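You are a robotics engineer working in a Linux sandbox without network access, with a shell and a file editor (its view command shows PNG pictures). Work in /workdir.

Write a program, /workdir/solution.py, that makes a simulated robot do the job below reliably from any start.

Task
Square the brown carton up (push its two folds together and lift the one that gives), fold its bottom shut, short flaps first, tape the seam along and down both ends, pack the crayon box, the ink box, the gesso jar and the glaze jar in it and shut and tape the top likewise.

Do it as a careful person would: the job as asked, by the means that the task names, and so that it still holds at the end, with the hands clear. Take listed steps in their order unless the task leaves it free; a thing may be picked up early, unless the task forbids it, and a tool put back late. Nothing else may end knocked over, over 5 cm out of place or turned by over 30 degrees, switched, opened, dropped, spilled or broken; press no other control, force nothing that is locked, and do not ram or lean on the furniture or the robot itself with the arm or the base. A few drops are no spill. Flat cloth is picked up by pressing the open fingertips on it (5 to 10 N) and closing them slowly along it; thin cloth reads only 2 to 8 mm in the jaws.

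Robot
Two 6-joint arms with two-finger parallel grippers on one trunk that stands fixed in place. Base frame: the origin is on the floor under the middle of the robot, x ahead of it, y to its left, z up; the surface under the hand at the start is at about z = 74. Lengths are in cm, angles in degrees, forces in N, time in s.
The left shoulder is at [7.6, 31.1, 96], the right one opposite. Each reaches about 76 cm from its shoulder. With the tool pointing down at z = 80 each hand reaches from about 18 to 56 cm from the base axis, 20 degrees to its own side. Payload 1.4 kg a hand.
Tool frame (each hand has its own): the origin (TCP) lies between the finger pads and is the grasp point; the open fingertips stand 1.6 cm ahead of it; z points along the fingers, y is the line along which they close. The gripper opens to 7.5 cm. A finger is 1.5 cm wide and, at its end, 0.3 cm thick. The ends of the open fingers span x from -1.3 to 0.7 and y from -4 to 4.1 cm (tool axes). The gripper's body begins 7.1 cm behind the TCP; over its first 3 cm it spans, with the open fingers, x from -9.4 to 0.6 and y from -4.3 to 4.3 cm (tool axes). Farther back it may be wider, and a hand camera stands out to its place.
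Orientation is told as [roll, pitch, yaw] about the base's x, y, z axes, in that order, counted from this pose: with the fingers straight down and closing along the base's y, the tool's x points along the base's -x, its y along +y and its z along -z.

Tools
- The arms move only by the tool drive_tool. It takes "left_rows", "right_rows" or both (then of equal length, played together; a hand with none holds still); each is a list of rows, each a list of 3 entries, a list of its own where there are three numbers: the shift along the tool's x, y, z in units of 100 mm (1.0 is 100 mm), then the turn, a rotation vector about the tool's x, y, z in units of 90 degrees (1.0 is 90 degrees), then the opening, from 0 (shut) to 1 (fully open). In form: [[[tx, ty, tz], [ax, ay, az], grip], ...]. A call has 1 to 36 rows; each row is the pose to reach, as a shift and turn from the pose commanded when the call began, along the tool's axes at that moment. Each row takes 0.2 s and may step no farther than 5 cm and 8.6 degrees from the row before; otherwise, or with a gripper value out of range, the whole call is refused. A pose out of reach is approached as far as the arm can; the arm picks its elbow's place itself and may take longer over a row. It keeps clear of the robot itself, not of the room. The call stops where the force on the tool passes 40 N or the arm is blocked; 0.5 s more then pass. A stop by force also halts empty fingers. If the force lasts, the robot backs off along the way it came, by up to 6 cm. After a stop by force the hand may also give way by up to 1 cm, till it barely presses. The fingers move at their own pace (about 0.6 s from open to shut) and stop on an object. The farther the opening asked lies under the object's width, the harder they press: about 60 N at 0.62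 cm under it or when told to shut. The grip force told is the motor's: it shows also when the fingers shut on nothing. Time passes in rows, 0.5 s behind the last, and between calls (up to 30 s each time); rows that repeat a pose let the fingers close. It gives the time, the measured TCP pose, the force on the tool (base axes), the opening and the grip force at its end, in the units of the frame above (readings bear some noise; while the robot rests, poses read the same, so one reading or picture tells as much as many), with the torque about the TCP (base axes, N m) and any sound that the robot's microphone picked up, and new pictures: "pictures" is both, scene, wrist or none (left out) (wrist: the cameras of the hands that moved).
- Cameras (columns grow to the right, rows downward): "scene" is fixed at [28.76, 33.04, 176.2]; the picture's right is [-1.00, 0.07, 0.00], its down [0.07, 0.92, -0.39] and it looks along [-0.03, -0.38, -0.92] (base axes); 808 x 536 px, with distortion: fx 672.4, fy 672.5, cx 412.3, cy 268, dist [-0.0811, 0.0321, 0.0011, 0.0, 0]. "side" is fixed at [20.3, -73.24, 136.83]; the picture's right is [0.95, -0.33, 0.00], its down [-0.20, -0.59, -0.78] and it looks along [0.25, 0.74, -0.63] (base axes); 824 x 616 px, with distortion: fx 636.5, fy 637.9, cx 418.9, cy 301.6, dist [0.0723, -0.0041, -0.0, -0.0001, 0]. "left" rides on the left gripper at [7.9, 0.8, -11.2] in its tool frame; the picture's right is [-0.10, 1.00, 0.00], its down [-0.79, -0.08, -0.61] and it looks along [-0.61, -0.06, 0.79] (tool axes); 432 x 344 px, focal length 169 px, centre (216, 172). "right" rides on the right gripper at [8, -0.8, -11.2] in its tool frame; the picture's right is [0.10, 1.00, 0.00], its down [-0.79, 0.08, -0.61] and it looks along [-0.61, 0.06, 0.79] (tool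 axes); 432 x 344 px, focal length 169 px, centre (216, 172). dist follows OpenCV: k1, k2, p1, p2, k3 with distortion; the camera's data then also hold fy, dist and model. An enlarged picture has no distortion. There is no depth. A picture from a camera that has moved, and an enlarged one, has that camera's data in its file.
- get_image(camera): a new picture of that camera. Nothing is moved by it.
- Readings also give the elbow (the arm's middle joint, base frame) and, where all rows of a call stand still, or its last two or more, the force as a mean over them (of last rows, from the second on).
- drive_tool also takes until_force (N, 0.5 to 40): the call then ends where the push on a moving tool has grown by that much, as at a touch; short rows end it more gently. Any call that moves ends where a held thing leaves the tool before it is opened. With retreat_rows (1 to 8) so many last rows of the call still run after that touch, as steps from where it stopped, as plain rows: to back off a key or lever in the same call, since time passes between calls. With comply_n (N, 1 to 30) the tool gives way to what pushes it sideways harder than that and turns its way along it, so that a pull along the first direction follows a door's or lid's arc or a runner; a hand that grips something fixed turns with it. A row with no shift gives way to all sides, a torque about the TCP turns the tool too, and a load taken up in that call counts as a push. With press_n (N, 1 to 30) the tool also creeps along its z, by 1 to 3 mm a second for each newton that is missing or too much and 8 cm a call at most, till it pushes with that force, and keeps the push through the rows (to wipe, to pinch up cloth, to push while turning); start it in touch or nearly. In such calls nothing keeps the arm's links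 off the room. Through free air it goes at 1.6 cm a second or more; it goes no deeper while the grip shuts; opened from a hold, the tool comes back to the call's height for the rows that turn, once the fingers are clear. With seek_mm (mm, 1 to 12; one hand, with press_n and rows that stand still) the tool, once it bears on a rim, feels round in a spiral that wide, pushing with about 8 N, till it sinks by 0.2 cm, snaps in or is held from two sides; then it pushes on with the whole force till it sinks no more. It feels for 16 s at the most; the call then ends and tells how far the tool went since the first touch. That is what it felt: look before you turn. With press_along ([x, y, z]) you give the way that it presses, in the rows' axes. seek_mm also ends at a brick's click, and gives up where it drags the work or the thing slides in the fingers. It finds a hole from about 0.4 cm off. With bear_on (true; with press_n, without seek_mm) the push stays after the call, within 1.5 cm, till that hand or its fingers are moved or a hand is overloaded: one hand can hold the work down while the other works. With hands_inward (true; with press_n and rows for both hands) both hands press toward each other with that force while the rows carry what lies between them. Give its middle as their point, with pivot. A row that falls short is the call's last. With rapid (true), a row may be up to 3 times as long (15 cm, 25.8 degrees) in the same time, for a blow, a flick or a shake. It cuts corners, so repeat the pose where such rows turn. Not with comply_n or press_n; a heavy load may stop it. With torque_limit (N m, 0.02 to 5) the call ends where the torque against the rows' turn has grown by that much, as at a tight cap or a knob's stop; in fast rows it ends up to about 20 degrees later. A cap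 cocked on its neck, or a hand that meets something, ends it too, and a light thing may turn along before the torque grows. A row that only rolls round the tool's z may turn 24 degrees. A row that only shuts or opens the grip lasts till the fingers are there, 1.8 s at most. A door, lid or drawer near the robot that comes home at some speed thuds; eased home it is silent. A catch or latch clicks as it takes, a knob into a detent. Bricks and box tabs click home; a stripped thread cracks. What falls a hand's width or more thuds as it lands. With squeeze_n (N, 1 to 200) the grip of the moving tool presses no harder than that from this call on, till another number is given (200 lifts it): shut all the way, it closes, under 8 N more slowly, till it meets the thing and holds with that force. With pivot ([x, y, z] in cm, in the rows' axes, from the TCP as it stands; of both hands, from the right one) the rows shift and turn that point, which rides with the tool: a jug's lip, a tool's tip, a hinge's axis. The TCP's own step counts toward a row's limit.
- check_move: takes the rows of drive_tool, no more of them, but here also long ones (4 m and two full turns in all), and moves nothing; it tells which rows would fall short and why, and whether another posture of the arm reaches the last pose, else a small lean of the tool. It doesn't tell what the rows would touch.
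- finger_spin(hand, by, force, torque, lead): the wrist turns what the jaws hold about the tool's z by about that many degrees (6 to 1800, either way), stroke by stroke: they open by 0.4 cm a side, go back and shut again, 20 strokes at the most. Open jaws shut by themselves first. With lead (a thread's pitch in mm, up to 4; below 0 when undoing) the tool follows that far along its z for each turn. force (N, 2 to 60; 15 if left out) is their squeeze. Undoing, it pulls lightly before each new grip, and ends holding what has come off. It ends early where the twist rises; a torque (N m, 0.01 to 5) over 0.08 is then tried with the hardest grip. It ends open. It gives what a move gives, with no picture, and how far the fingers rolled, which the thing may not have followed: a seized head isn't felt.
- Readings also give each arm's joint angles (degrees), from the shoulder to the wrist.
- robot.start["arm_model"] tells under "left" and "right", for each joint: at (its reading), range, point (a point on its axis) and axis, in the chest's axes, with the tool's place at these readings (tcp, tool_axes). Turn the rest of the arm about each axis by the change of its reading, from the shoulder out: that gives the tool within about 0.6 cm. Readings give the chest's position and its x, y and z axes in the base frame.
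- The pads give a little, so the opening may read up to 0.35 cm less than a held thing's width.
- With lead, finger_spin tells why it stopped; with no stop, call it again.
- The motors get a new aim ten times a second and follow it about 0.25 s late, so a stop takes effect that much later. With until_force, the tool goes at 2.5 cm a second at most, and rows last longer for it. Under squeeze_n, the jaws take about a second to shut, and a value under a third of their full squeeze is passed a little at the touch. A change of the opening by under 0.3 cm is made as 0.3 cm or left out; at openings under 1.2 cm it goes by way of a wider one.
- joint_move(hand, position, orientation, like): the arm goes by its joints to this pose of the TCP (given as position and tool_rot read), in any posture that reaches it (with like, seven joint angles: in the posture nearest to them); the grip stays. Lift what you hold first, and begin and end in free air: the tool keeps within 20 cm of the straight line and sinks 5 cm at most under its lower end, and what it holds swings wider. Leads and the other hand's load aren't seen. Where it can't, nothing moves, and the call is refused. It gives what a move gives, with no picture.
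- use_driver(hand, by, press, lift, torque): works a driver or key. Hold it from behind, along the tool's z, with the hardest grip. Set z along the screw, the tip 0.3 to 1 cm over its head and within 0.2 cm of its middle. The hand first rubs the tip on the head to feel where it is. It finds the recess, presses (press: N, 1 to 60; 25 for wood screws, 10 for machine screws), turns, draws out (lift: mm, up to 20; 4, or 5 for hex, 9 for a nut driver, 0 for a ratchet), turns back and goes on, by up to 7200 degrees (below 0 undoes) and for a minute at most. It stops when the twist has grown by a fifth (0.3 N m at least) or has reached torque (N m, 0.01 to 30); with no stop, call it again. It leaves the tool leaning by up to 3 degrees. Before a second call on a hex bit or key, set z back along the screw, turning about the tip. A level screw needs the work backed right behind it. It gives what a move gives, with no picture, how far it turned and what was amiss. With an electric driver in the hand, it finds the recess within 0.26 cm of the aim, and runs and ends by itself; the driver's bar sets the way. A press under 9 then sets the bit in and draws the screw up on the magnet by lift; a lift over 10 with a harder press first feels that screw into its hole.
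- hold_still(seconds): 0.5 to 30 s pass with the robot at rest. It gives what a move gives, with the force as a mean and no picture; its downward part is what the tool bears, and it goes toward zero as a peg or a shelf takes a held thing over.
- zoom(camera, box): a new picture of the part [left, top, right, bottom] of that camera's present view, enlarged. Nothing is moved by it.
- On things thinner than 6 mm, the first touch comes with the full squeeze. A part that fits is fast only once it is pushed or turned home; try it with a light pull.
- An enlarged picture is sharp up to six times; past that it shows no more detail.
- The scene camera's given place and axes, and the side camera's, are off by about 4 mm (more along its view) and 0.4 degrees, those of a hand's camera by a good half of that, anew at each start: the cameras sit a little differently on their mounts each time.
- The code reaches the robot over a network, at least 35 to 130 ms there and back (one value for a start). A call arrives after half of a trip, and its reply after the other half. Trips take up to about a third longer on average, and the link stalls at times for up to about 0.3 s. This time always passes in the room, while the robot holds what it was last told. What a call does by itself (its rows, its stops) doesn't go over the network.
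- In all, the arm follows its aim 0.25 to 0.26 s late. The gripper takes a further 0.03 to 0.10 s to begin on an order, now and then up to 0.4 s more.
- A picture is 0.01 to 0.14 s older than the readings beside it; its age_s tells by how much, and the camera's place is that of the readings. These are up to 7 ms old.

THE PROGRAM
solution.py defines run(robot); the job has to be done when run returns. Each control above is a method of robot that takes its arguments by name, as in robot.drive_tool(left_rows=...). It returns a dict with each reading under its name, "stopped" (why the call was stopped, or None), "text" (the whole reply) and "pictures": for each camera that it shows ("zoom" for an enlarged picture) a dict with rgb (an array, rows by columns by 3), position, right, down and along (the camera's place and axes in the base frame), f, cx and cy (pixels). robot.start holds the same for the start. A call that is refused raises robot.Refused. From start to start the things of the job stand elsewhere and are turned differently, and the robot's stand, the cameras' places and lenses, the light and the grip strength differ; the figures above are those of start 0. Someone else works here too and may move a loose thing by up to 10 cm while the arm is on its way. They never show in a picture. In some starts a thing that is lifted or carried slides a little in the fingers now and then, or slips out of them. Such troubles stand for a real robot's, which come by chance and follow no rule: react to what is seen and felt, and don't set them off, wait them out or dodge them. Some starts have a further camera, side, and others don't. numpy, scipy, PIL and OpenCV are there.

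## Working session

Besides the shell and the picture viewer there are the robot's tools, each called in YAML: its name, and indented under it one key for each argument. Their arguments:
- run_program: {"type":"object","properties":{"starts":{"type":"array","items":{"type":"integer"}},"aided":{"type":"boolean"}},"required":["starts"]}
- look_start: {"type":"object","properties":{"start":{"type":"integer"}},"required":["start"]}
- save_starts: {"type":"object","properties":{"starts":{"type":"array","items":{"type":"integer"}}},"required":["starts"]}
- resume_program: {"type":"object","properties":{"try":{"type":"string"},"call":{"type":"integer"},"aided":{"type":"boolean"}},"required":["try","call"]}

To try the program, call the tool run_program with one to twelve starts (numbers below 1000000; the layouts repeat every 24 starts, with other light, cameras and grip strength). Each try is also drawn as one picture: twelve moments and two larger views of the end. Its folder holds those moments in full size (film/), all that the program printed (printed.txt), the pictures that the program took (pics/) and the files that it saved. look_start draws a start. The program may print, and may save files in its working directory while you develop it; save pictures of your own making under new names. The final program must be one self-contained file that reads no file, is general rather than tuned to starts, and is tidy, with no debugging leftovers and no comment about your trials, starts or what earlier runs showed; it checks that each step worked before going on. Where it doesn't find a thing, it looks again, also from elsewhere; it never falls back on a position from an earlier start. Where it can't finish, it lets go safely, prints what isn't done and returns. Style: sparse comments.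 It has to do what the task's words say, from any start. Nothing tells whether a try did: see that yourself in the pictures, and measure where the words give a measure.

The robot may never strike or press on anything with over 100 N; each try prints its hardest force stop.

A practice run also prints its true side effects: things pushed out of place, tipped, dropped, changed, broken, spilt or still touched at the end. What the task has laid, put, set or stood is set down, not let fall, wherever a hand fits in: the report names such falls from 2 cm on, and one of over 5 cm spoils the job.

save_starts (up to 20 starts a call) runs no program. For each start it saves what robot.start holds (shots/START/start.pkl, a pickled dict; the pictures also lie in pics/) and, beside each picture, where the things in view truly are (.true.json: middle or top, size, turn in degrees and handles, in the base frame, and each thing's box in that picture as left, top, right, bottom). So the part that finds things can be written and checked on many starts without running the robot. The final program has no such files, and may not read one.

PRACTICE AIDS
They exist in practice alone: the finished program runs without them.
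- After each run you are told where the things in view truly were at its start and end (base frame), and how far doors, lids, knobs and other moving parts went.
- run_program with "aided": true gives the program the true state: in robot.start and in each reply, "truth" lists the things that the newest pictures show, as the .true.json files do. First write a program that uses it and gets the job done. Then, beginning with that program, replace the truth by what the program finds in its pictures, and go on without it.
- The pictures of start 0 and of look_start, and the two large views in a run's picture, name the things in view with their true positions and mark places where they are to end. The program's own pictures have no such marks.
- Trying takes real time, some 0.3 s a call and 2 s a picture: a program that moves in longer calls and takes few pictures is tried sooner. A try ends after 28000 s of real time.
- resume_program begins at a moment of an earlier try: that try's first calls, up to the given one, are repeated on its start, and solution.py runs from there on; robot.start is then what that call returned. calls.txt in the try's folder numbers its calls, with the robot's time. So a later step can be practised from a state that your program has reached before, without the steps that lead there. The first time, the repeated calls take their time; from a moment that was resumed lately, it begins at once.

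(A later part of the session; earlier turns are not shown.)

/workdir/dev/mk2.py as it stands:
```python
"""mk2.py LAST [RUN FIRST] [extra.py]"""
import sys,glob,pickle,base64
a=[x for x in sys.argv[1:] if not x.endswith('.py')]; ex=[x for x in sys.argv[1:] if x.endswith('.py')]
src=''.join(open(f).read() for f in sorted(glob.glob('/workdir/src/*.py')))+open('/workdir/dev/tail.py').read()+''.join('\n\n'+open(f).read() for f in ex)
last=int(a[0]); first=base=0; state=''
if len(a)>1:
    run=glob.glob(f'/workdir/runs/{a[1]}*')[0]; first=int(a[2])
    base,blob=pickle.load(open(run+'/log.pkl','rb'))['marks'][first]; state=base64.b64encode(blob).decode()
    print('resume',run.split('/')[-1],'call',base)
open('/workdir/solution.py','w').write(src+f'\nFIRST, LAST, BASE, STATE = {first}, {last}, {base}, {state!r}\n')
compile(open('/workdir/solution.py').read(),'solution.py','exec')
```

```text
truly, at the start (base frame, cm): crayon box middle [43.5, 17.5, 75.2], turned -87.0 degrees; brown carton inside top [39.5, -3.5, 82.3], turned -90.0 degrees; ink box middle [55.8, 24.6, 75.8], turned -10.0 degrees; gesso jar middle [31.4, 11.0, 76.0], turned -83.0 degrees; glaze jar middle [34.5, 22.0, 76.0], turned -90.0 degrees; brown carton back bottom flap middle [34.9, -19.5, 75.1], turned to 0.0 degrees (shut 90.0, open 0.0); brown carton front bottom flap middle [34.9, -3.5, 74.2], turned to 0.0 degrees (shut 90.0, open 0.0); brown carton left bottom flap middle [35.3, -0.5, 74.8], turned to 0.0 degrees (shut 90.0, open 0.0); brown carton right bottom flap middle [35.2, -22.5, 74.5], turned to -0.0 degrees (shut 90.0, open 0.0); brown carton back wall middle [44.0, -19.5, 75.1], turned to 178.0 degrees (shut 90.0, open 0.0); brown carton left wall middle [44.0, -0.5, 74.8],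 turned to 2.0 degrees (shut 90.0, open 0.0); brown carton right wall middle [44.0, -22.5, 74.5], turned to 2.0 degrees (shut 90.0, open 0.0); brown carton back top flap middle [53.1, -19.5, 75.1], turned to 0.0 degrees (shut 90.0, open 0.0); brown carton front top flap middle [53.1, -3.5, 74.2], turned to 0.0 degrees (shut 90.0, open 0.0); brown carton left top flap middle [52.7, -0.5, 74.8], turned to 0.0 degrees (shut 90.0, open 0.0); brown carton right top flap middle [52.7, -22.5, 74.5], turned to -0.0 degrees (shut 90.0, open 0.0)
truly, at the end (base frame, cm): brown carton middle [46.4, -8.5, 79.2], turned -45.0 degrees; crayon box middle [39.6, -8.0, 75.9], turned -50.0 degrees; brown carton inside top [40.6, -14.2, 74.8], turned -45.0 degrees; ink box middle [34.8, -12.6, 76.5], turned 137.0 degrees; gesso jar middle [45.8, -14.6, 76.7], turned -164.0 degrees; glaze jar middle [43.1, -20.9, 76.7], turned -177.0 degrees; ledge peg middle [32.5, -74.0, 75.8], turned -90.0 degrees; easel top rail middle [45.0, -54.5, 74.7], turned 0.0 degrees; easel mast middle [45.4, -60.0, 74.6], turned -90.0 degrees; easel upright middle [45.5, -65.0, 74.7], turned -90.0 degrees; ledge peg middle [32.5, -78.5, 75.8], turned -90.0 degrees; easel upright middle [45.5, -70.0, 74.7], turned -90.0 degrees; red tape gun middle [46.1, -41.2, 76.9], turned 1.0 degrees; brass rail nut middle [32.5, -84.0, 74.7], turned 180.0 degrees; brown carton back wall middle [34.9, -20.1, 79.2], turned to 90.3 degrees (shut 90.0, open 0.0); brown carton back top flap middle [37.8, -17.2, 84.3], turned to 90.2 degrees (shut 90.0, open 0.0)
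truly, parts that move: brown carton back bottom flap turns from 90 (shut) to 0 (open) degrees: 0 at the start, -0.8 to 90.3 on the way, 90 at the end; brown carton front bottom flap turns from 90 (shut) to 0 (open) degrees: 0 at the start, -0.7 to 90.3 on the way, 90 at the end; brown carton left bottom flap turns from 90 (shut) to 0 (open) degrees: 0 at the start, 0 to 115.8 on the way, 89.7 at the end; brown carton right bottom flap turns from 90 (shut) to 0 (open) degrees: -0 at the start, -0 to 117.4 on the way, 89.7 at the end; brown carton back wall turns from 90 (shut) to 0 (open) degrees: 178 at the start, 45 to 178 on the way, 90.3 at the end; brown carton left wall turns from 90 (shut) to 0 (open) degrees: 2 at the start, 2 to 135 on the way, 89.7 at the end; brown carton right wall turns from 90 (shut) to 0 (open) degrees: 2 at the start, 2 to 135 on the way, 89.7 at the end; brown carton back top flap turns from 90 (shut) to 0 (open) degrees: 0 at the start, -1.9 to 90.3 on the way, 90.2 at the end
Trying again: a move was cut short: stopped in row 8 (left hand): the force on the tool passed its limit at 47 N (the readings are from after the stop); the commanded pose is now the measured one.
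The carton is packed and taped.

start 616: the program ran to its end; ended at 1201 s after 536 calls; force stops 0; side effects: none; picture: runs/094_start616/film.png
truly, at the start (base frame, cm): brown carton middle [47.9, -2.8, 74.2], turned -106.0 degrees; crayon box middle [56.0, 18.1, 75.2], turned -96.0 degrees; brown carton inside top [43.6, -1.5, 82.3], turned -106.0 degrees; ink box middle [64.8, 20.7, 75.8], turned -77.0 degrees; gesso jar middle [46.6, 19.8, 76.0], turned -73.0 degrees; glaze jar middle [37.3, 21.4, 76.0], turned -5.0 degrees; brown carton back bottom flap middle [34.6, -15.6, 75.1], turned to 0.0 degrees (shut 90.0, open 0.0); brown carton right bottom flap middle [34.1, -18.6, 74.5], turned to -0.0 degrees (shut 90.0, open 0.0); brown carton front bottom flap middle [39.1, -0.2, 74.2], turned to 0.0 degrees (shut 90.0, open 0.0); brown carton left bottom flap middle [40.4, 2.6, 74.8], turned to 0.0 degrees (shut 90.0, open 0.0); brown carton back wall middle [43.4, -18.1, 75.1], turned to 178.0 degrees (shut 90.0, open 0.0); brown carton left wall middle [48.7, 0.1, 74.8], turned to 2.0 degrees (shut 90.0, open 0.0); brown carton back top flap middle [52.1, -20.7, 75.1], turned to 0.0 degrees (shut 90.0, open 0.0); brown carton front top flap middle [56.6, -5.4, 74.2], turned to 0.0 degrees (shut 90.0, open 0.0); brown carton left top flap middle [57.1, -2.4, 74.8], turned to 0.0 degrees (shut 90.0, open 0.0)
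truly, at the end (base frame, cm): brown carton middle [47.3, -8.3, 79.2], turned -45.0 degrees; crayon box middle [40.3, -8.0, 75.9], turned 131.0 degrees; brown carton inside top [41.5, -14.0, 74.8], turned -45.0 degrees; ink box middle [35.5, -12.0, 76.5], turned 135.0 degrees; gesso jar middle [46.9, -14.4, 76.7], turned -154.0 degrees; glaze jar middle [44.2, -20.9, 76.7], turned -72.0 degrees; ledge peg middle [37.5, -74.0, 75.8], turned -90.0 degrees; easel top rail middle [50.0, -54.5, 74.7], turned 0.0 degrees; ledge peg middle [37.5, -78.5, 75.8], turned -90.0 degrees; easel mast middle [50.4, -60.0, 74.6], turned -90.0 degrees; easel upright middle [50.5, -65.0, 74.7], turned -90.0 degrees; easel upright middle [50.5, -70.0, 74.7], turned -90.0 degrees; brass rail nut middle [37.5, -84.0, 74.7], turned 180.0 degrees; brown carton back wall middle [35.7, -19.8, 79.2], turned to 90.3 degrees (shut 90.0, open 0.0); red tape gun middle [55.1, -44.1, 76.9], turned 2.0 degrees; brown carton back top flap middle [38.6, -17.0, 84.3], turned to 90.2 degrees (shut 90.0, open 0.0)
truly, parts that move: brown carton back bottom flap turns from 90 (shut) to 0 (open) degrees: 0 at the start, -1 to 90.3 on the way, 90 at the end; brown carton right bottom flap turns from 90 (shut) to 0 (open) degrees: -0 at the start, -0 to 117.2 on the way, 89.7 at the end; brown carton front bottom flap turns from 90 (shut) to 0 (open) degrees: 0 at the start, -1 to 90.3 on the way, 90 at the end; brown carton left bottom flap turns from 90 (shut) to 0 (open) degrees: 0 at the start, 0 to 117.1 on the way, 89.7 at the end; brown carton back wall turns from 90 (shut) to 0 (open) degrees: 178 at the start, 45 to 178 on the way, 90.3 at the end; brown carton left wall turns from 90 (shut)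 to 0 (open) degrees: 2 at the start, 2 to 135 on the way, 89.7 at the end; brown carton back top flap turns from 90 (shut) to 0 (open) degrees: 0 at the start, -0.8 to 90.3 on the way, 90.2 at the end; brown carton front top flap turns from 90 (shut) to 0 (open) degrees: 0 at the start, -0.2 to 90.3 on the way, 90.3 at the end
The carton is packed and taped.

start 617: the program ran to its end; ended at 1306 s after 578 calls; force stops 0; side effects: none; picture: runs/094_start617/film.png
truly, at the start (base frame, cm): crayon box middle [48.5, 12.5, 75.2], turned -87.0 degrees; brown carton inside top [44.5, -8.5, 82.3], turned -90.0 degrees; ink box middle [38.7, 6.6, 75.8], turned -11.0 degrees; gesso jar middle [34.8, 17.6, 76.0], turned 172.0 degrees; glaze jar middle [64.7, 15.0, 76.0], turned -20.0 degrees; brown carton left bottom flap middle [40.3, -5.5, 74.8], turned to 0.0 degrees (shut 90.0, open 0.0); brown carton front bottom flap middle [39.9, -8.5, 74.2], turned to 0.0 degrees (shut 90.0, open 0.0); brown carton back bottom flap middle [39.9, -24.5, 75.1], turned to 0.0 degrees (shut 90.0, open 0.0); brown carton left wall middle [49.0, -5.5, 74.8], turned to 2.0 degrees (shut 90.0, open 0.0); brown carton right bottom flap middle [40.2, -27.5, 74.5], turned to -0.0 degrees (shut 90.0, open 0.0); brown carton back wall middle [49.0, -24.5, 75.1], turned to 178.0 degrees (shut 90.0, open 0.0); brown carton left top flap middle [57.7, -5.5, 74.8], turned to 0.0 degrees (shut 90.0, open 0.0); brown carton right wall middle [49.0, -27.5, 74.5], turned to 2.0 degrees (shut 90.0, open 0.0); brown carton front top flap middle [58.1, -8.5, 74.2], turned to 0.0 degrees (shut 90.0, open 0.0); brown carton back top flap middle [58.1, -24.5, 75.1],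 turned to 0.0 degrees (shut 90.0, open 0.0)
truly, at the end (base frame, cm): brown carton middle [47.2, -10.5, 79.2], turned -46.0 degrees; crayon box middle [40.4, -10.5, 75.9], turned 131.0 degrees; brown carton inside top [41.3, -16.2, 74.8], turned -46.0 degrees; ink box middle [35.7, -14.2, 76.5], turned 136.0 degrees; gesso jar middle [47.2, -17.1, 76.7], turned 111.0 degrees; glaze jar middle [43.9, -22.9, 76.7], turned -67.0 degrees; ledge peg middle [37.5, -79.0, 75.8], turned -90.0 degrees; easel top rail middle [50.0, -59.5, 74.7], turned 0.0 degrees; easel mast middle [50.4, -65.0, 74.6], turned -90.0 degrees; easel upright middle [50.5, -70.0, 74.7], turned -90.0 degrees; red tape gun middle [51.5, -46.3, 76.9], turned 0.0 degrees; ledge peg middle [37.5, -83.5, 75.8], turned -90.0 degrees; brown carton back wall middle [35.5, -22.0, 79.2], turned to 90.2 degrees (shut 90.0, open 0.0); easel upright middle [50.5, -75.0, 74.7], turned -90.0 degrees; brown carton back top flap middle [38.4, -19.1, 84.3], turned to 90.2 degrees (shut 90.0, open 0.0); brown carton right top flap middle [46.3, -21.3, 83.9], turned to 90.0 degrees (shut 90.0, open 0.0)
truly, parts that move: brown carton left bottom flap turns from 90 (shut) to 0 (open) degrees: 0 at the start, 0 to 116.6 on the way, 89.7 at the end; brown carton front bottom flap turns from 90 (shut) to 0 (open) degrees: 0 at the start, -1.1 to 90.3 on the way, 90 at the end; brown carton back bottom flap turns from 90 (shut) to 0 (open) degrees: 0 at the start, -1.3 to 90.3 on the way, 90 at the end; brown carton left wall turns from 90 (shut) to 0 (open) degrees: 2 at the start, 2 to 135 on the way, 89.8 at the end; brown carton right bottom flap turns from 90 (shut) to 0 (open) degrees: -0 at the start, -0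 to 117.4 on the way, 89.7 at the end; brown carton back wall turns from 90 (shut) to 0 (open) degrees: 178 at the start, 45 to 178 on the way, 90.2 at the end; brown carton left top flap turns from 90 (shut) to 0 (open) degrees: 0 at the start, -1.5 to 117.2 on the way, 90 at the end; brown carton right wall turns from 90 (shut) to 0 (open) degrees: 2 at the start, 2 to 135 on the way, 89.8 at the end
Trying again: the carton did not give.
Trying again: a fingertip slipped off its fold.
The carton is packed and taped.

start 618: the program ran to its end; ended at 1269 s after 554 calls; force stops 0; side effects: none; picture: runs/094_start618/film.png
truly, at the start (base frame, cm): brown carton middle [47.2, -5.3, 74.2], turned -73.0 degrees; crayon box middle [53.0, 20.5, 75.2], turned -89.0 degrees; brown carton inside top [43.0, -6.5, 82.3], turned -73.0 degrees; ink box middle [63.2, 19.9, 75.8], turned 157.0 degrees; gesso jar middle [42.5, 12.3, 76.0], turned 138.0 degrees; glaze jar middle [43.8, 21.7, 76.0], turned 167.0 degrees; brown carton left bottom flap middle [38.0, -4.9, 74.8], turned to 0.0 degrees (shut 90.0, open 0.0); brown carton front bottom flap middle [38.5, -7.9, 74.2], turned to 0.0 degrees (shut 90.0, open 0.0); brown carton left wall middle [46.4, -2.4, 74.8], turned to 2.0 degrees (shut 90.0, open 0.0); brown carton back bottom flap middle [43.1, -23.2, 75.1], turned to 0.0 degrees (shut 90.0, open 0.0); brown carton left top flap middle [54.7, 0.1, 74.8], turned to 0.0 degrees (shut 90.0, open 0.0); brown carton right bottom flap middle [44.3, -26.0, 74.5], turned to -0.0 degrees (shut 90.0, open 0.0); brown carton front top flap middle [56.0, -2.6, 74.2], turned to 0.0 degrees (shut 90.0, open 0.0); brown carton back wall middle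 [51.8, -20.6, 75.1], turned to 178.0 degrees (shut 90.0, open 0.0); brown carton right wall middle [52.7, -23.5, 74.5], turned to 2.0 degrees (shut 90.0, open 0.0); brown carton back top flap middle [60.6, -17.9, 75.1], turned to 0.0 degrees (shut 90.0, open 0.0)
truly, at the end (base frame, cm): brown carton middle [52.1, -8.9, 79.2], turned -45.0 degrees; crayon box middle [45.7, -8.9, 75.9], turned -48.0 degrees; brown carton inside top [46.3, -14.7, 74.8], turned -45.0 degrees; ink box middle [40.6, -12.4, 76.5], turned -45.0 degrees; gesso jar middle [52.7, -15.1, 76.7], turned 77.0 degrees; glaze jar middle [49.0, -21.4, 76.7], turned 56.0 degrees; ledge peg middle [42.5, -74.0, 75.8], turned -90.0 degrees; ledge peg middle [42.5, -78.5, 75.8], turned -90.0 degrees; easel top rail middle [55.0, -54.5, 74.7], turned 0.0 degrees; easel mast middle [55.4, -60.0, 74.6], turned -90.0 degrees; easel upright middle [55.5, -65.0, 74.7], turned -90.0 degrees; easel upright middle [55.5, -70.0, 74.7], turned -90.0 degrees; red tape gun middle [55.3, -42.6, 76.9], turned -2.0 degrees; brown carton back wall middle [40.5, -20.5, 79.2], turned to 90.3 degrees (shut 90.0, open 0.0)
truly, parts that move: brown carton left bottom flap turns from 90 (shut) to 0 (open) degrees: 0 at the start, 0 to 116.1 on the way, 89.7 at the end; brown carton front bottom flap turns from 90 (shut) to 0 (open) degrees: 0 at the start, -1.9 to 90.3 on the way, 90 at the end; brown carton left wall turns from 90 (shut) to 0 (open) degrees: 2 at the start, 2 to 132.2 on the way, 89.7 at the end; brown carton back bottom flap turns from 90 (shut) to 0 (open) degrees: 0 at the start, -1.5 to 90.3 on the way, 90 at the end; brown carton left top flap turns from 90 (shut) to 0 (open) degrees: 0 at the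 start, -1.6 to 116.8 on the way, 89.9 at the end; brown carton right bottom flap turns from 90 (shut) to 0 (open) degrees: -0 at the start, -0 to 123.6 on the way, 89.7 at the end; brown carton front top flap turns from 90 (shut) to 0 (open) degrees: 0 at the start, -0.6 to 90.3 on the way, 90.2 at the end; brown carton back wall turns from 90 (shut) to 0 (open) degrees: 178 at the start, 47.8 to 178 on the way, 90.3 at the end
Trying again: the fingers missed the ink box.
The carton is packed and taped.

start 619: the program ran to its end; ended at 1153 s after 510 calls; force stops 5, the hardest at 46 N; side effects: none; picture: runs/094_start619/film.png
truly, at the start (base frame, cm): brown carton middle [42.1, -18.9, 74.2], turned -69.0 degrees; crayon box middle [40.7, 8.4, 75.2], turned -151.0 degrees; brown carton inside top [37.9, -20.6, 82.3], turned -69.0 degrees; ink box middle [60.3, -0.8, 75.8], turned -171.0 degrees; gesso jar middle [41.1, -0.5, 76.0], turned -92.0 degrees; glaze jar middle [54.1, 6.4, 76.0], turned -4.0 degrees; brown carton left bottom flap middle [32.8, -19.3, 74.8], turned to 0.0 degrees (shut 90.0, open 0.0); brown carton front bottom flap middle [33.6, -22.3, 74.2], turned to 0.0 degrees (shut 90.0, open 0.0); brown carton left wall middle [41.0, -16.1, 74.8], turned to 2.0 degrees (shut 90.0, open 0.0); brown carton back bottom flap middle [39.3, -37.2, 75.1], turned to 0.0 degrees (shut 90.0, open 0.0); brown carton back wall middle [47.9, -33.9, 75.1], turned to 178.0 degrees (shut 90.0, open 0.0); brown carton right bottom flap middle [40.8, -39.8, 74.5], turned to -0.0 degrees (shut 90.0, open 0.0); brown carton left top flap middle [49.1, -13.0, 74.8], turned to 0.0 degrees (shut 90.0, open 0.0); brown carton front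 top flap middle [50.6, -15.6, 74.2], turned to 0.0 degrees (shut 90.0, open 0.0); brown carton right wall middle [49.0, -36.7, 74.5], turned to 2.0 degrees (shut 90.0, open 0.0); brown carton back top flap middle [56.4, -30.5, 75.1], turned to 0.0 degrees (shut 90.0, open 0.0)
truly, at the end (base frame, cm): brown carton middle [52.6, -17.6, 79.2], turned -93.0 degrees; crayon box middle [47.6, -12.3, 75.9], turned -99.0 degrees; brown carton inside top [44.4, -17.1, 74.8], turned -93.0 degrees; ink box middle [41.8, -11.1, 76.5], turned -91.0 degrees; gesso jar middle [47.3, -21.0, 76.7], turned 178.0 degrees; glaze jar middle [40.5, -23.4, 76.7], turned -100.0 degrees; brown carton right top flap middle [43.7, -28.2, 88.0], turned to 1.3 degrees (shut 90.0, open 0.0); brown carton right wall middle [43.7, -28.3, 79.2], turned to 89.8 degrees (shut 90.0, open 0.0); easel top rail middle [50.0, -69.5, 74.7], turned 0.0 degrees; red tape gun middle [54.0, -56.0, 76.9], turned -1.0 degrees; brown carton back top flap middle [36.5, -16.7, 88.4], turned to 3.4 degrees (shut 90.0, open 0.0); easel mast middle [50.4, -75.0, 74.6], turned -90.0 degrees; easel upright middle [50.5, -80.0, 74.7], turned -90.0 degrees; ledge peg middle [37.5, -89.0, 75.8], turned -90.0 degrees
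truly, parts that move: brown carton left bottom flap turns from 90 (shut) to 0 (open) degrees: 0 at the start, 0 to 111.5 on the way, 89.7 at the end; brown carton front bottom flap turns from 90 (shut) to 0 (open) degrees: 0 at the start, -16.2 to 90.3 on the way, 90 at the end; brown carton left wall turns from 90 (shut) to 0 (open) degrees: 2 at the start, 2 to 135 on the way, 89.8 at the end; brown carton back bottom flap turns from 90 (shut) to 0 (open) degrees: 0 at the start, -16.5 to 90.3 on the way, 90 at the end; brown carton back wall turns from 90 (shut) to 0 (open) degrees: 178 at the start, 45 to 178 on the way, 90.2 at the end; brown carton right bottom flap turns from 90 (shut) to 0 (open) degrees: -0 at the start, -0 to 122.6 on the way, 89.7 at the end; brown carton left top flap turns from 90 (shut) to 0 (open) degrees: 0 at the start, -1.6 to 2.3 on the way, 1.4 at the end; brown carton front top flap turns from 90 (shut) to 0 (open) degrees: 0 at the start, -9.3 to 1.1 on the way, -2.9 at the end
Trying again: a move was cut short: stopped in row 20 (right hand): the force on the tool passed its limit at 45 N (the readings are from after the stop); the commanded pose is now the measured one.
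Trying again: a move was cut short: stopped in row 15 (right hand): the force on the tool passed its limit at 44 N (the readings are from after the stop); the commanded pose is now the measured one.
Trying again: a move was cut short: stopped in row 16 (right hand): the force on the tool passed its limit at 43 N (the readings are from after the stop); the commanded pose is now the measured one.
Trying again: a move was cut short: stopped in row 15 (right hand): the force on the tool passed its limit at 44 N (the readings are from after the stop); the commanded pose is now the measured one.
Trying again: a move was cut short: stopped in row 14 (right hand): the force on the tool passed its limit at 46 N (the readings are from after the stop); the commanded pose is now the measured one.
Giving up: it did not work in several tries. Not done: fold the short top flaps, fold the near top flap, fold the far top flap, tape the top, put the tape gun back.

start 620: the program ran to its end; ended at 1217 s after 525 calls; force stops 0; side effects: none; picture: runs/094_start620/film.png
truly, at the start (base frame, cm): brown carton middle [38.6, -2.8, 74.2], turned -87.0 degrees; crayon box middle [45.1, 20.2, 75.2], turned -86.0 degrees; brown carton inside top [34.1, -3.1, 82.3], turned -87.0 degrees; ink box middle [61.9, 15.7, 75.8], turned -19.0 degrees; gesso jar middle [35.9, 14.1, 76.0], turned -26.0 degrees; glaze jar middle [37.3, 21.9, 76.0], turned 95.0 degrees; brown carton back bottom flap middle [30.2, -19.3, 75.1], turned to 0.0 degrees (shut 90.0, open 0.0); brown carton front bottom flap middle [29.4, -3.3, 74.2], turned to 0.0 degrees (shut 90.0, open 0.0); brown carton back wall middle [39.3, -18.8, 75.1], turned to 178.0 degrees (shut 90.0, open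 0.0); brown carton left bottom flap middle [29.7, -0.3, 74.8], turned to 0.0 degrees (shut 90.0, open 0.0); brown carton right bottom flap middle [30.7, -22.2, 74.5], turned to -0.0 degrees (shut 90.0, open 0.0); brown carton left wall middle [38.4, 0.2, 74.8], turned to 2.0 degrees (shut 90.0, open 0.0); brown carton right wall middle [39.5, -21.8, 74.5], turned to 2.0 degrees (shut 90.0, open 0.0); brown carton back top flap middle [48.5, -18.4, 75.1], turned to 0.0 degrees (shut 90.0, open 0.0); brown carton front top flap middle [47.7, -2.4, 74.2], turned to 0.0 degrees (shut 90.0, open 0.0); brown carton left top flap middle [47.1, 0.6, 74.8], turned to 0.0 degrees (shut 90.0, open 0.0)
truly, at the end (base frame, cm): brown carton middle [47.3, -10.4, 79.2], turned -46.0 degrees; crayon box middle [40.3, -10.4, 75.9], turned 130.0 degrees; brown carton inside top [41.4, -16.1, 74.8], turned -46.0 degrees; ink box middle [35.4, -14.1, 76.5], turned 135.0 degrees; gesso jar middle [46.7, -16.6, 76.7], turned -107.0 degrees; glaze jar middle [43.9, -22.9, 76.7], turned 8.0 degrees; ledge peg middle [32.5, -74.0, 75.8], turned -90.0 degrees; easel top rail middle [45.0, -54.5, 74.7], turned 0.0 degrees; easel mast middle [45.4, -60.0, 74.6], turned -90.0 degrees; easel upright middle [45.5, -65.0, 74.7], turned -90.0 degrees; ledge peg middle [32.5, -78.5, 75.8], turned -90.0 degrees; easel upright middle [45.5, -70.0, 74.7], turned -90.0 degrees; red tape gun middle [47.3, -44.2, 76.9], turned -4.0 degrees; brass rail nut middle [32.5, -84.0, 74.7], turned 180.0 degrees; brown carton back wall middle [35.5, -21.8, 79.2], turned to 90.3 degrees (shut 90.0, open 0.0); brown carton back top flap middle [38.5, -19.0, 84.3], turned to 90.1 degrees (shut 90.0, open 0.0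)
truly, parts that move: brown carton back bottom flap turns from 90 (shut) to 0 (open) degrees: 0 at the start, 0 to 90.3 on the way, 90 at the end; brown carton front bottom flap turns from 90 (shut) to 0 (open) degrees: 0 at the start, -0.9 to 90.3 on the way, 90 at the end; brown carton back wall turns from 90 (shut) to 0 (open) degrees: 178 at the start, 45 to 178 on the way, 90.3 at the end; brown carton left bottom flap turns from 90 (shut) to 0 (open) degrees: 0 at the start, 0 to 116.6 on the way, 89.7 at the end; brown carton right bottom flap turns from 90 (shut) to 0 (open) degrees: -0 at the start, -0 to 116.9 on the way, 89.7 at the end; brown carton left wall turns from 90 (shut) to 0 (open) degrees: 2 at the start, 2 to 135 on the way, 89.7 at the end; brown carton right wall turns from 90 (shut) to 0 (open) degrees: 2 at the start, 2 to 135 on the way, 89.7 at the end; brown carton back top flap turns from 90 (shut) to 0 (open) degrees: 0 at the start, -1.7 to 90.3 on the way, 90.1 at the end
The carton is packed and taped.

start 621: the program ran to its end; ended at 1290 s after 573 calls; force stops 0; side effects: none; picture: runs/094_start621/film.png
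truly, at the start (base frame, cm): brown carton middle [49.9, -16.7, 74.2], turned -81.0 degrees; crayon box middle [56.3, 9.9, 75.2], turned -92.0 degrees; brown carton inside top [45.5, -17.4, 82.3], turned -81.0 degrees; ink box middle [66.6, 10.0, 75.8], turned 35.0 degrees; gesso jar middle [46.0, 0.6, 76.0], turned 60.0 degrees; glaze jar middle [43.8, 10.7, 76.0], turned -28.0 degrees; brown carton left bottom flap middle [40.8, -15.1, 74.8], turned to 0.0 degrees (shut 90.0, open 0.0); brown carton front bottom flap middle [40.9, -18.2, 74.2], turned to 0.0 degrees (shut 90.0, open 0.0); brown carton left wall middle [49.4, -13.8, 74.8], turned to 2.0 degrees (shut 90.0, open 0.0); brown carton back bottom flap middle [43.4, -34.0, 75.1], turned to 0.0 degrees (shut 90.0, open 0.0); brown carton right bottom flap middle [44.2, -36.9, 74.5], turned to -0.0 degrees (shut 90.0, open 0.0); brown carton back wall middle [52.4, -32.5, 75.1], turned to 178.0 degrees (shut 90.0, open 0.0); brown carton left top flap middle [58.1, -12.4, 74.8], turned to 0.0 degrees (shut 90.0, open 0.0); brown carton front top flap middle [58.9, -15.3, 74.2], turned to 0.0 degrees (shut 90.0, open 0.0); brown carton right wall middle [52.9, -35.5, 74.5], turned to 2.0 degrees (shut 90.0, open 0.0); brown carton back top flap middle [61.4, -31.1, 75.1], turned to 0.0 degrees (shut 90.0, open 0.0)
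truly, at the end (base frame, cm): brown carton middle [52.0, -9.7, 79.2], turned -45.0 degrees; crayon box middle [45.0, -9.7, 75.9], turned 130.0 degrees; brown carton inside top [46.3, -15.5, 74.8], turned -45.0 degrees; ink box middle [40.5, -13.3, 76.5], turned 137.0 degrees; gesso jar middle [51.6, -15.6, 76.7], turned 19.0 degrees; glaze jar middle [49.1, -22.0, 76.7], turned -75.0 degrees; easel top rail middle [55.0, -64.5, 74.7], turned 0.0 degrees; brown carton back wall middle [40.6, -21.4, 79.2], turned to 90.2 degrees (shut 90.0, open 0.0); ledge peg middle [42.5, -84.0, 75.8], turned -90.0 degrees; easel mast middle [55.4, -70.0, 74.6], turned -90.0 degrees; brown carton back top flap middle [43.4, -18.5, 84.3], turned to 90.1 degrees (shut 90.0, open 0.0)
truly, parts that move: brown carton left bottom flap turns from 90 (shut) to 0 (open) degrees: 0 at the start, 0 to 124.9 on the way, 89.7 at the end; brown carton front bottom flap turns from 90 (shut) to 0 (open) degrees: 0 at the start, -0.7 to 90.3 on the way, 90 at the end; brown carton left wall turns from 90 (shut) to 0 (open) degrees: 2 at the start, 2 to 135 on the way, 89.8 at the end; brown carton back bottom flap turns from 90 (shut) to 0 (open) degrees: 0 at the start, -1.1 to 90.3 on the way, 90 at the end; brown carton right bottom flap turns from 90 (shut) to 0 (open) degrees: -0 at the start, -0 to 118.1 on the way, 89.7 at the end; brown carton back wall turns from 90 (shut) to 0 (open) degrees: 178 at the start, 45 to 178 on the way, 90.2 at the end; brown carton left top flap turns from 90 (shut) to 0 (open) degrees: 0 at the start, -1.7 to 115.3 on the way, 90 at the end; brown carton front top flap turns from 90 (shut) to 0 (open) degrees: 0 at the start, -0.2 to 90.3 on the way,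 90.2 at the end
Trying again: the fingers missed the crayon box.
Trying again: the ink box is out of reach.
The carton is packed and taped.

start 622: the program ran to its end; ended at 1319 s after 590 calls; force stops 0; side effects: none; picture: runs/094_start622/film.png
truly, at the start (base frame, cm): crayon box middle [64.6, 18.9, 75.2], turned 84.0 degrees; brown carton inside top [43.8, -5.0, 82.3], turned -84.0 degrees; ink box middle [55.4, 15.9, 75.8], turned 59.0 degrees; gesso jar middle [42.6, 13.0, 76.0], turned -93.0 degrees; glaze jar middle [44.7, 24.5, 76.0], turned 176.0 degrees; brown carton left bottom flap middle [39.2, -2.4, 74.8], turned to 0.0 degrees (shut 90.0, open 0.0); brown carton front bottom flap middle [39.2, -5.4, 74.2], turned to 0.0 degrees (shut 90.0, open 0.0); brown carton back bottom flap middle [40.8, -21.3, 75.1], turned to 0.0 degrees (shut 90.0, open 0.0); brown carton left wall middle [47.9, -1.5, 74.8], turned to 2.0 degrees (shut 90.0, open 0.0); brown carton right bottom flap middle [41.5, -24.3, 74.5], turned to -0.0 degrees (shut 90.0, open 0.0); brown carton back wall middle [49.9, -20.4, 75.1], turned to 178.0 degrees (shut 90.0, open 0.0); brown carton right wall middle [50.2, -23.4, 74.5], turned to 2.0 degrees (shut 90.0, open 0.0); brown carton left top flap middle [56.6, -0.6, 74.8], turned to 0.0 degrees (shut 90.0, open 0.0); brown carton front top flap middle [57.3, -3.5, 74.2], turned to 0.0 degrees (shut 90.0, open 0.0); brown carton back top flap middle [59.0, -19.4, 75.1], turned to 0.0 degrees (shut 90.0, open 0.0); brown carton right top flap middle [58.9, -22.5, 74.5], turned to -0.0 degrees (shut 90.0, open 0.0)
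truly, at the end (base frame, cm): brown carton middle [47.8, -9.2, 79.2], turned -45.0 degrees; crayon box middle [41.2, -9.1, 75.9], turned 130.0 degrees; brown carton inside top [42.1, -15.0, 74.8], turned -45.0 degrees; ink box middle [36.0, -13.1, 76.5], turned 137.0 degrees; gesso jar middle [47.9, -15.8, 76.7], turned -156.0 degrees; glaze jar middle [44.4, -21.7, 76.7], turned 89.0 degrees; ledge peg middle [37.5, -74.0, 75.8], turned -90.0 degrees; easel top rail middle [50.0, -54.5, 74.7], turned 0.0 degrees; ledge peg middle [37.5, -78.5, 75.8], turned -90.0 degrees; easel mast middle [50.4, -60.0, 74.6], turned -90.0 degrees; easel upright middle [50.5, -65.0, 74.7], turned -90.0 degrees; easel upright middle [50.5, -70.0, 74.7], turned -90.0 degrees; brass rail nut middle [37.5, -84.0, 74.7], turned 180.0 degrees; red tape gun middle [53.1, -43.7, 76.9], turned 0.0 degrees; brown carton back wall middle [36.3, -20.8, 79.2], turned to 90.1 degrees (shut 90.0, open 0.0); brown carton back top flap middle [39.2, -17.9, 84.3], turned to 90.1 degrees (shut 90.0, open 0.0)
truly, parts that move: brown carton left bottom flap turns from 90 (shut) to 0 (open) degrees: 0 at the start, 0 to 116.5 on the way, 89.7 at the end; brown carton front bottom flap turns from 90 (shut) to 0 (open) degrees: 0 at the start, -0.6 to 90.3 on the way, 90 at the end; brown carton back bottom flap turns from 90 (shut) to 0 (open) degrees: 0 at the start, -1.4 to 90.3 on the way, 90 at the end; brown carton left wall turns from 90 (shut) to 0 (open) degrees: 2 at the start, 2 to 135 on the way, 89.9 at the end; brown carton right bottom flap turns from 90 (shut) to 0 (open) degrees: -0 at the start, -0 to 118.1 on the way, 89.7 at the end; brown carton back wall turns from 90 (shut)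 to 0 (open) degrees: 178 at the start, 45 to 178 on the way, 90.1 at the end; brown carton right wall turns from 90 (shut) to 0 (open) degrees: 2 at the start, 2 to 135 on the way, 89.9 at the end; brown carton left top flap turns from 90 (shut) to 0 (open) degrees: 0 at the start, -1.5 to 121.6 on the way, 90 at the end
Trying again: there is no room or reach to move the crayon box.
Trying again: a move was cut short: stopped in row 4 (left hand): the held thing left the tool; the commanded pose is now the measured one.
The carton is packed and taped.

start 623: the program ran to its end; ended at 1187 s after 524 calls; force stops 0; side effects: none; picture: runs/094_start623/film.png
truly, at the start (base frame, cm): brown carton middle [50.1, -13.7, 74.2], turned -92.0 degrees; crayon box middle [50.9, 8.1, 75.2], turned 63.0 degrees; brown carton inside top [45.7, -13.5, 82.3], turned -92.0 degrees; ink box middle [65.8, 7.0, 75.8], turned 16.0 degrees; gesso jar middle [36.9, 5.5, 76.0], turned -102.0 degrees; glaze jar middle [38.1, 13.3, 76.0], turned -73.0 degrees; brown carton front bottom flap middle [41.0, -13.3, 74.2], turned to 0.0 degrees (shut 90.0, open 0.0); brown carton left bottom flap middle [41.5, -10.3, 74.8], turned to 0.0 degrees (shut 90.0, open 0.0); brown carton back bottom flap middle [40.4, -29.3, 75.1], turned to 0.0 degrees (shut 90.0, open 0.0); brown carton right bottom flap middle [40.6, -32.3, 74.5], turned to -0.0 degrees (shut 90.0, open 0.0); brown carton left wall middle [50.2, -10.7, 74.8], turned to 2.0 degrees (shut 90.0, open 0.0); brown carton back wall middle [49.5, -29.7, 75.1], turned to 178.0 degrees (shut 90.0, open 0.0); brown carton right wall middle [49.4, -32.7, 74.5], turned to 2.0 degrees (shut 90.0, open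 0.0); brown carton left top flap middle [59.0, -11.0, 74.8], turned to 0.0 degrees (shut 90.0, open 0.0); brown carton front top flap middle [59.2, -14.1, 74.2], turned to 0.0 degrees (shut 90.0, open 0.0); brown carton back top flap middle [58.6, -30.0, 75.1], turned to 0.0 degrees (shut 90.0, open 0.0)
truly, at the end (base frame, cm): brown carton middle [47.0, -11.2, 79.2], turned -46.0 degrees; crayon box middle [39.9, -11.0, 75.9], turned 128.0 degrees; brown carton inside top [41.0, -16.9, 74.8], turned -46.0 degrees; ink box middle [35.2, -14.9, 76.5], turned 136.0 degrees; gesso jar middle [46.3, -17.4, 76.7], turned 176.0 degrees; glaze jar middle [43.6, -23.7, 76.7], turned -142.0 degrees; easel top rail middle [50.0, -64.5, 74.7], turned 0.0 degrees; easel mast middle [50.4, -70.0, 74.6], turned -90.0 degrees; brown carton back wall middle [35.2, -22.6, 79.2], turned to 90.3 degrees (shut 90.0, open 0.0); ledge peg middle [37.5, -84.0, 75.8], turned -90.0 degrees; red tape gun middle [53.5, -51.0, 76.9], turned -1.0 degrees; brown carton back top flap middle [38.1, -19.8, 84.3], turned to 90.1 degrees (shut 90.0, open 0.0); easel upright middle [50.5, -75.0, 74.7], turned -90.0 degrees; brown carton right top flap middle [46.0, -22.1, 83.9], turned to 90.0 degrees (shut 90.0, open 0.0); ledge peg middle [37.5, -88.5, 75.8], turned -90.0 degrees
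truly, parts that move: brown carton front bottom flap turns from 90 (shut) to 0 (open) degrees: 0 at the start, -0.9 to 90.3 on the way, 90 at the end; brown carton left bottom flap turns from 90 (shut) to 0 (open) degrees: 0 at the start, 0 to 123.9 on the way, 89.8 at the end; brown carton back bottom flap turns from 90 (shut) to 0 (open) degrees: 0 at the start, -0.8 to 90.3 on the way, 90 at the end; brown carton right bottom flap turns from 90 (shut) to 0 (open) degrees: -0 at the start, -0 to 118.5 on the way, 89.8 at the end; brown carton left wall turns from 90 (shut) to 0 (open) degrees: 2 at the start, 2 to 135 on the way, 89.7 at the end; brown carton back wall turns from 90 (shut) to 0 (open) degrees: 178 at the start, 45 to 178 on the way, 90.3 at the end; brown carton right wall turns from 90 (shut) to 0 (open) degrees: 2 at the start, 2 to 135 on the way, 89.7 at the end; brown carton left top flap turns from 90 (shut) to 0 (open) degrees: 0 at the start, -1.5 to 115.9 on the way, 90 at the end
Trying again: the fingers came down on the glaze jar.
The carton is packed and taped.
```

```bash
cd /workdir; sed -n '425,510p' runs/094_start619/calls.txt | awk '{printf "%s:%s:%s ", $1,$2,substr($4,1,5)}'; echo; ls runs/094_start619/pics | grep png | tail -60 | tr '\n' ' '; ls runs/094_start619/film
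```

```text
425:984.2:zoom 426:984.3:zoom 427:994.4:drive 428:997.5:drive 429:997.7:zoom 430:997.9:zoom 431:998.0:zoom 432:1003.2:drive 433:1007.0:drive 434:1008.3:drive 435:1009.8:drive 436:1011.1:drive 437:1012.5:drive 438:1015.6:drive 439:1016.5:joint 440:1018.6:drive 441:1019.5:joint 442:1019.7:zoom 443:1019.9:zoom 444:1020.0:zoom 445:1030.2:drive 446:1033.5:drive 447:1033.6:zoom 448:1033.8:zoom 449:1033.9:zoom 450:1038.2:drive 451:1041.1:drive 452:1045.1:drive 453:1047.0:drive 454:1048.4:drive 455:1050.9:drive 456:1053.4:drive 457:1053.5:zoom 458:1053.7:zoom 459:1053.9:zoom 460:1061.2:drive 461:1064.5:drive 462:1064.6:zoom 463:1064.8:zoom 464:1065.0:zoom 465:1072.1:drive 466:1073.4:drive 467:1074.6:drive 468:1076.1:drive 469:1077.6:drive 470:1080.3:drive 471:1081.2:joint 472:1083.0:drive 473:1083.9:joint 474:1084.1:zoom 475:1084.2:zoom 476:1084.4:zoom 477:1094.7:drive 478:1098.0:drive 479:1098.1:zoom 480:1098.3:zoom 481:1098.5:zoom 482:1105.8:drive 483:1107.1:drive 484:1108.6:drive 485:1109.8:drive 486:1111.1:drive 487:1113.8:drive 488:1114.7:joint 489:1116.6:drive 490:1117.5:joint 491:1117.7:zoom 492:1117.9:zoom 493:1118.0:zoom 494:1129.5:drive 495:1133.0:drive 496:1133.2:zoom 497:1133.3:zoom 498:1136.1:drive 499:1137.6:drive 500:1138.6:drive 501:1139.7:drive 502:1141.0:drive 503:1144.2:drive 504:1145.3:drive 505:1146.6:drive 506:1148.5:drive 507:1148.7:zoom 508:1148.8:zoom 509:1150.8:drive 510:1153.4:drive 
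345_zoom.png 346_zoom.png 360_zoom.png 361_zoom.png 362_zoom.png 365_zoom.png 366_zoom.png 376_zoom.png 378_zoom.png 379_zoom.png 393_zoom.png 394_zoom.png 395_zoom.png 398_zoom.png 399_zoom.png 408_zoom.png 409_zoom.png 423_zoom.png 424_zoom.png 425_zoom.png 428_zoom.png 429_zoom.png 439_zoom.png 441_zoom.png 442_zoom.png 456_zoom.png 459_zoom.png 460_zoom.png 461_zoom.png 472_zoom.png 473_zoom.png 474_zoom.png 477_zoom.png 478_zoom.png 479_zoom.png 490_zoom.png 491_zoom.png 492_zoom.png 496_zoom.png 497_zoom.png 498_zoom.png 506_zoom.png 507_zoom.png 508_zoom.png 511_zoom.png 512_zoom.png 513_zoom.png 523_zoom.png 524_zoom.png 525_zoom.png 529_zoom.png 530_zoom.png 531_zoom.png 541_zoom.png 542_zoom.png 543_zoom.png 546_zoom.png 547_zoom.png 558_zoom.png 559_zoom.png 00_0s.png
01_39s.png
02_65s.png
03_121s.png
04_200s.png
05_265s.png
06_378s.png
07_474s.png
08_665s.png
09_925s.png
10_1030s.png
11_1153s.png
```

View /workdir/runs/094_start619/film.png

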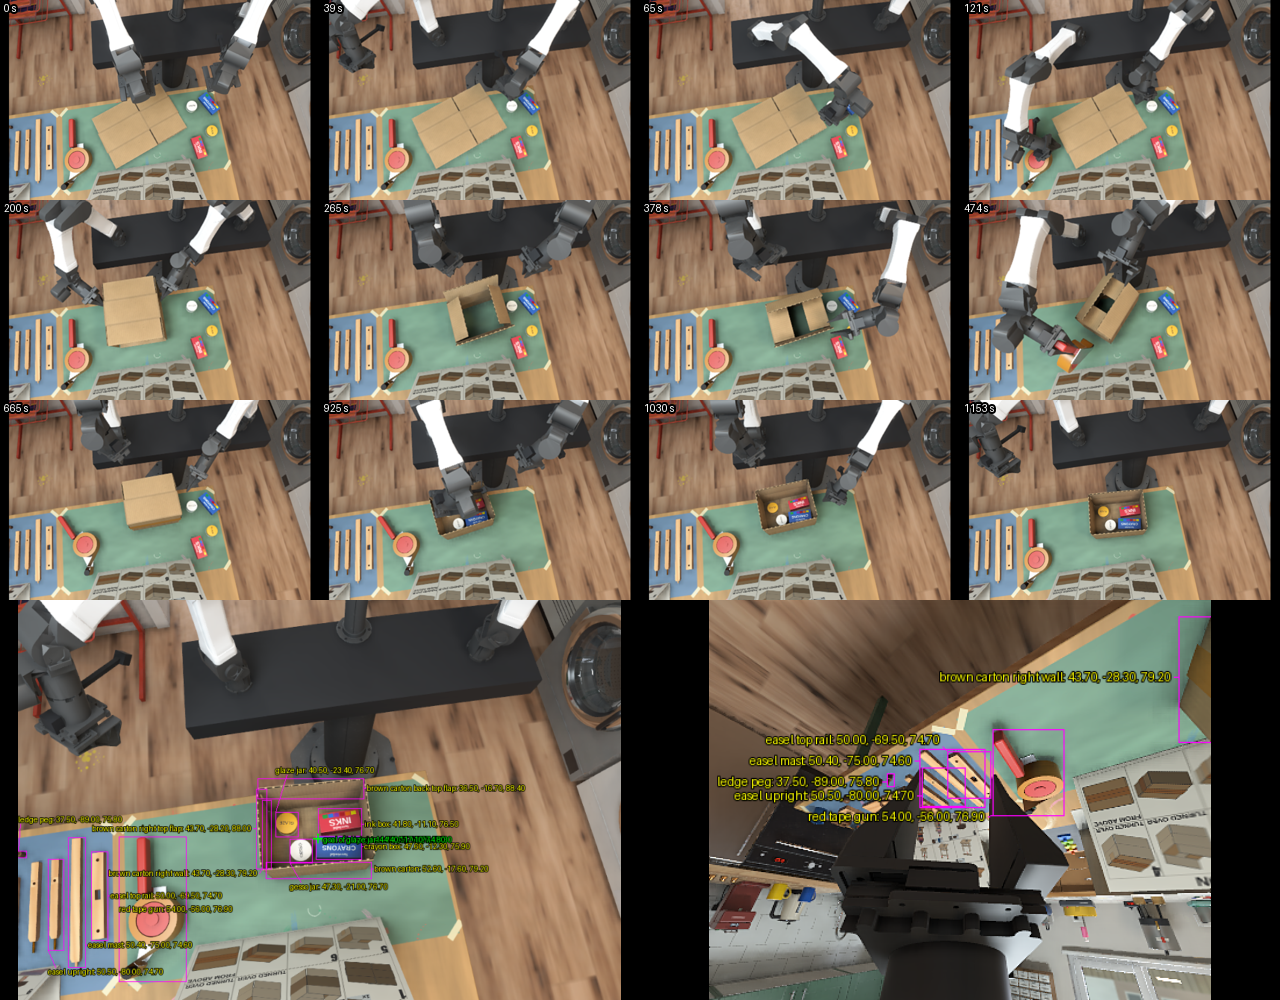

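```bash
cd /workdir; python3 dev/mk2.py 14; grep -n "joint" runs/094_start615/calls.txt runs/094_start612/calls.txt runs/094_start619/calls.txt | head -12
```

```text
runs/094_start615/calls.txt:65:65 117.2 s joint_move
runs/094_start615/calls.txt:67:67 120.3 s joint_move
runs/094_start612/calls.txt:311:311 722.1 s joint_move
runs/094_start612/calls.txt:313:313 725.1 s joint_move
runs/094_start619/calls.txt:101:101 255.6 s joint_move
runs/094_start619/calls.txt:103:103 258.4 s joint_move
runs/094_start619/calls.txt:421:421 980.9 s joint_move
runs/094_start619/calls.txt:423:423 983.8 s joint_move
runs/094_start619/calls.txt:439:439 1016.5 s joint_move
runs/094_start619/calls.txt:441:441 1019.5 s joint_move
runs/094_start619/calls.txt:471:471 1081.2 s joint_move
runs/094_start619/calls.txt:473:473 1083.9 s joint_move
```

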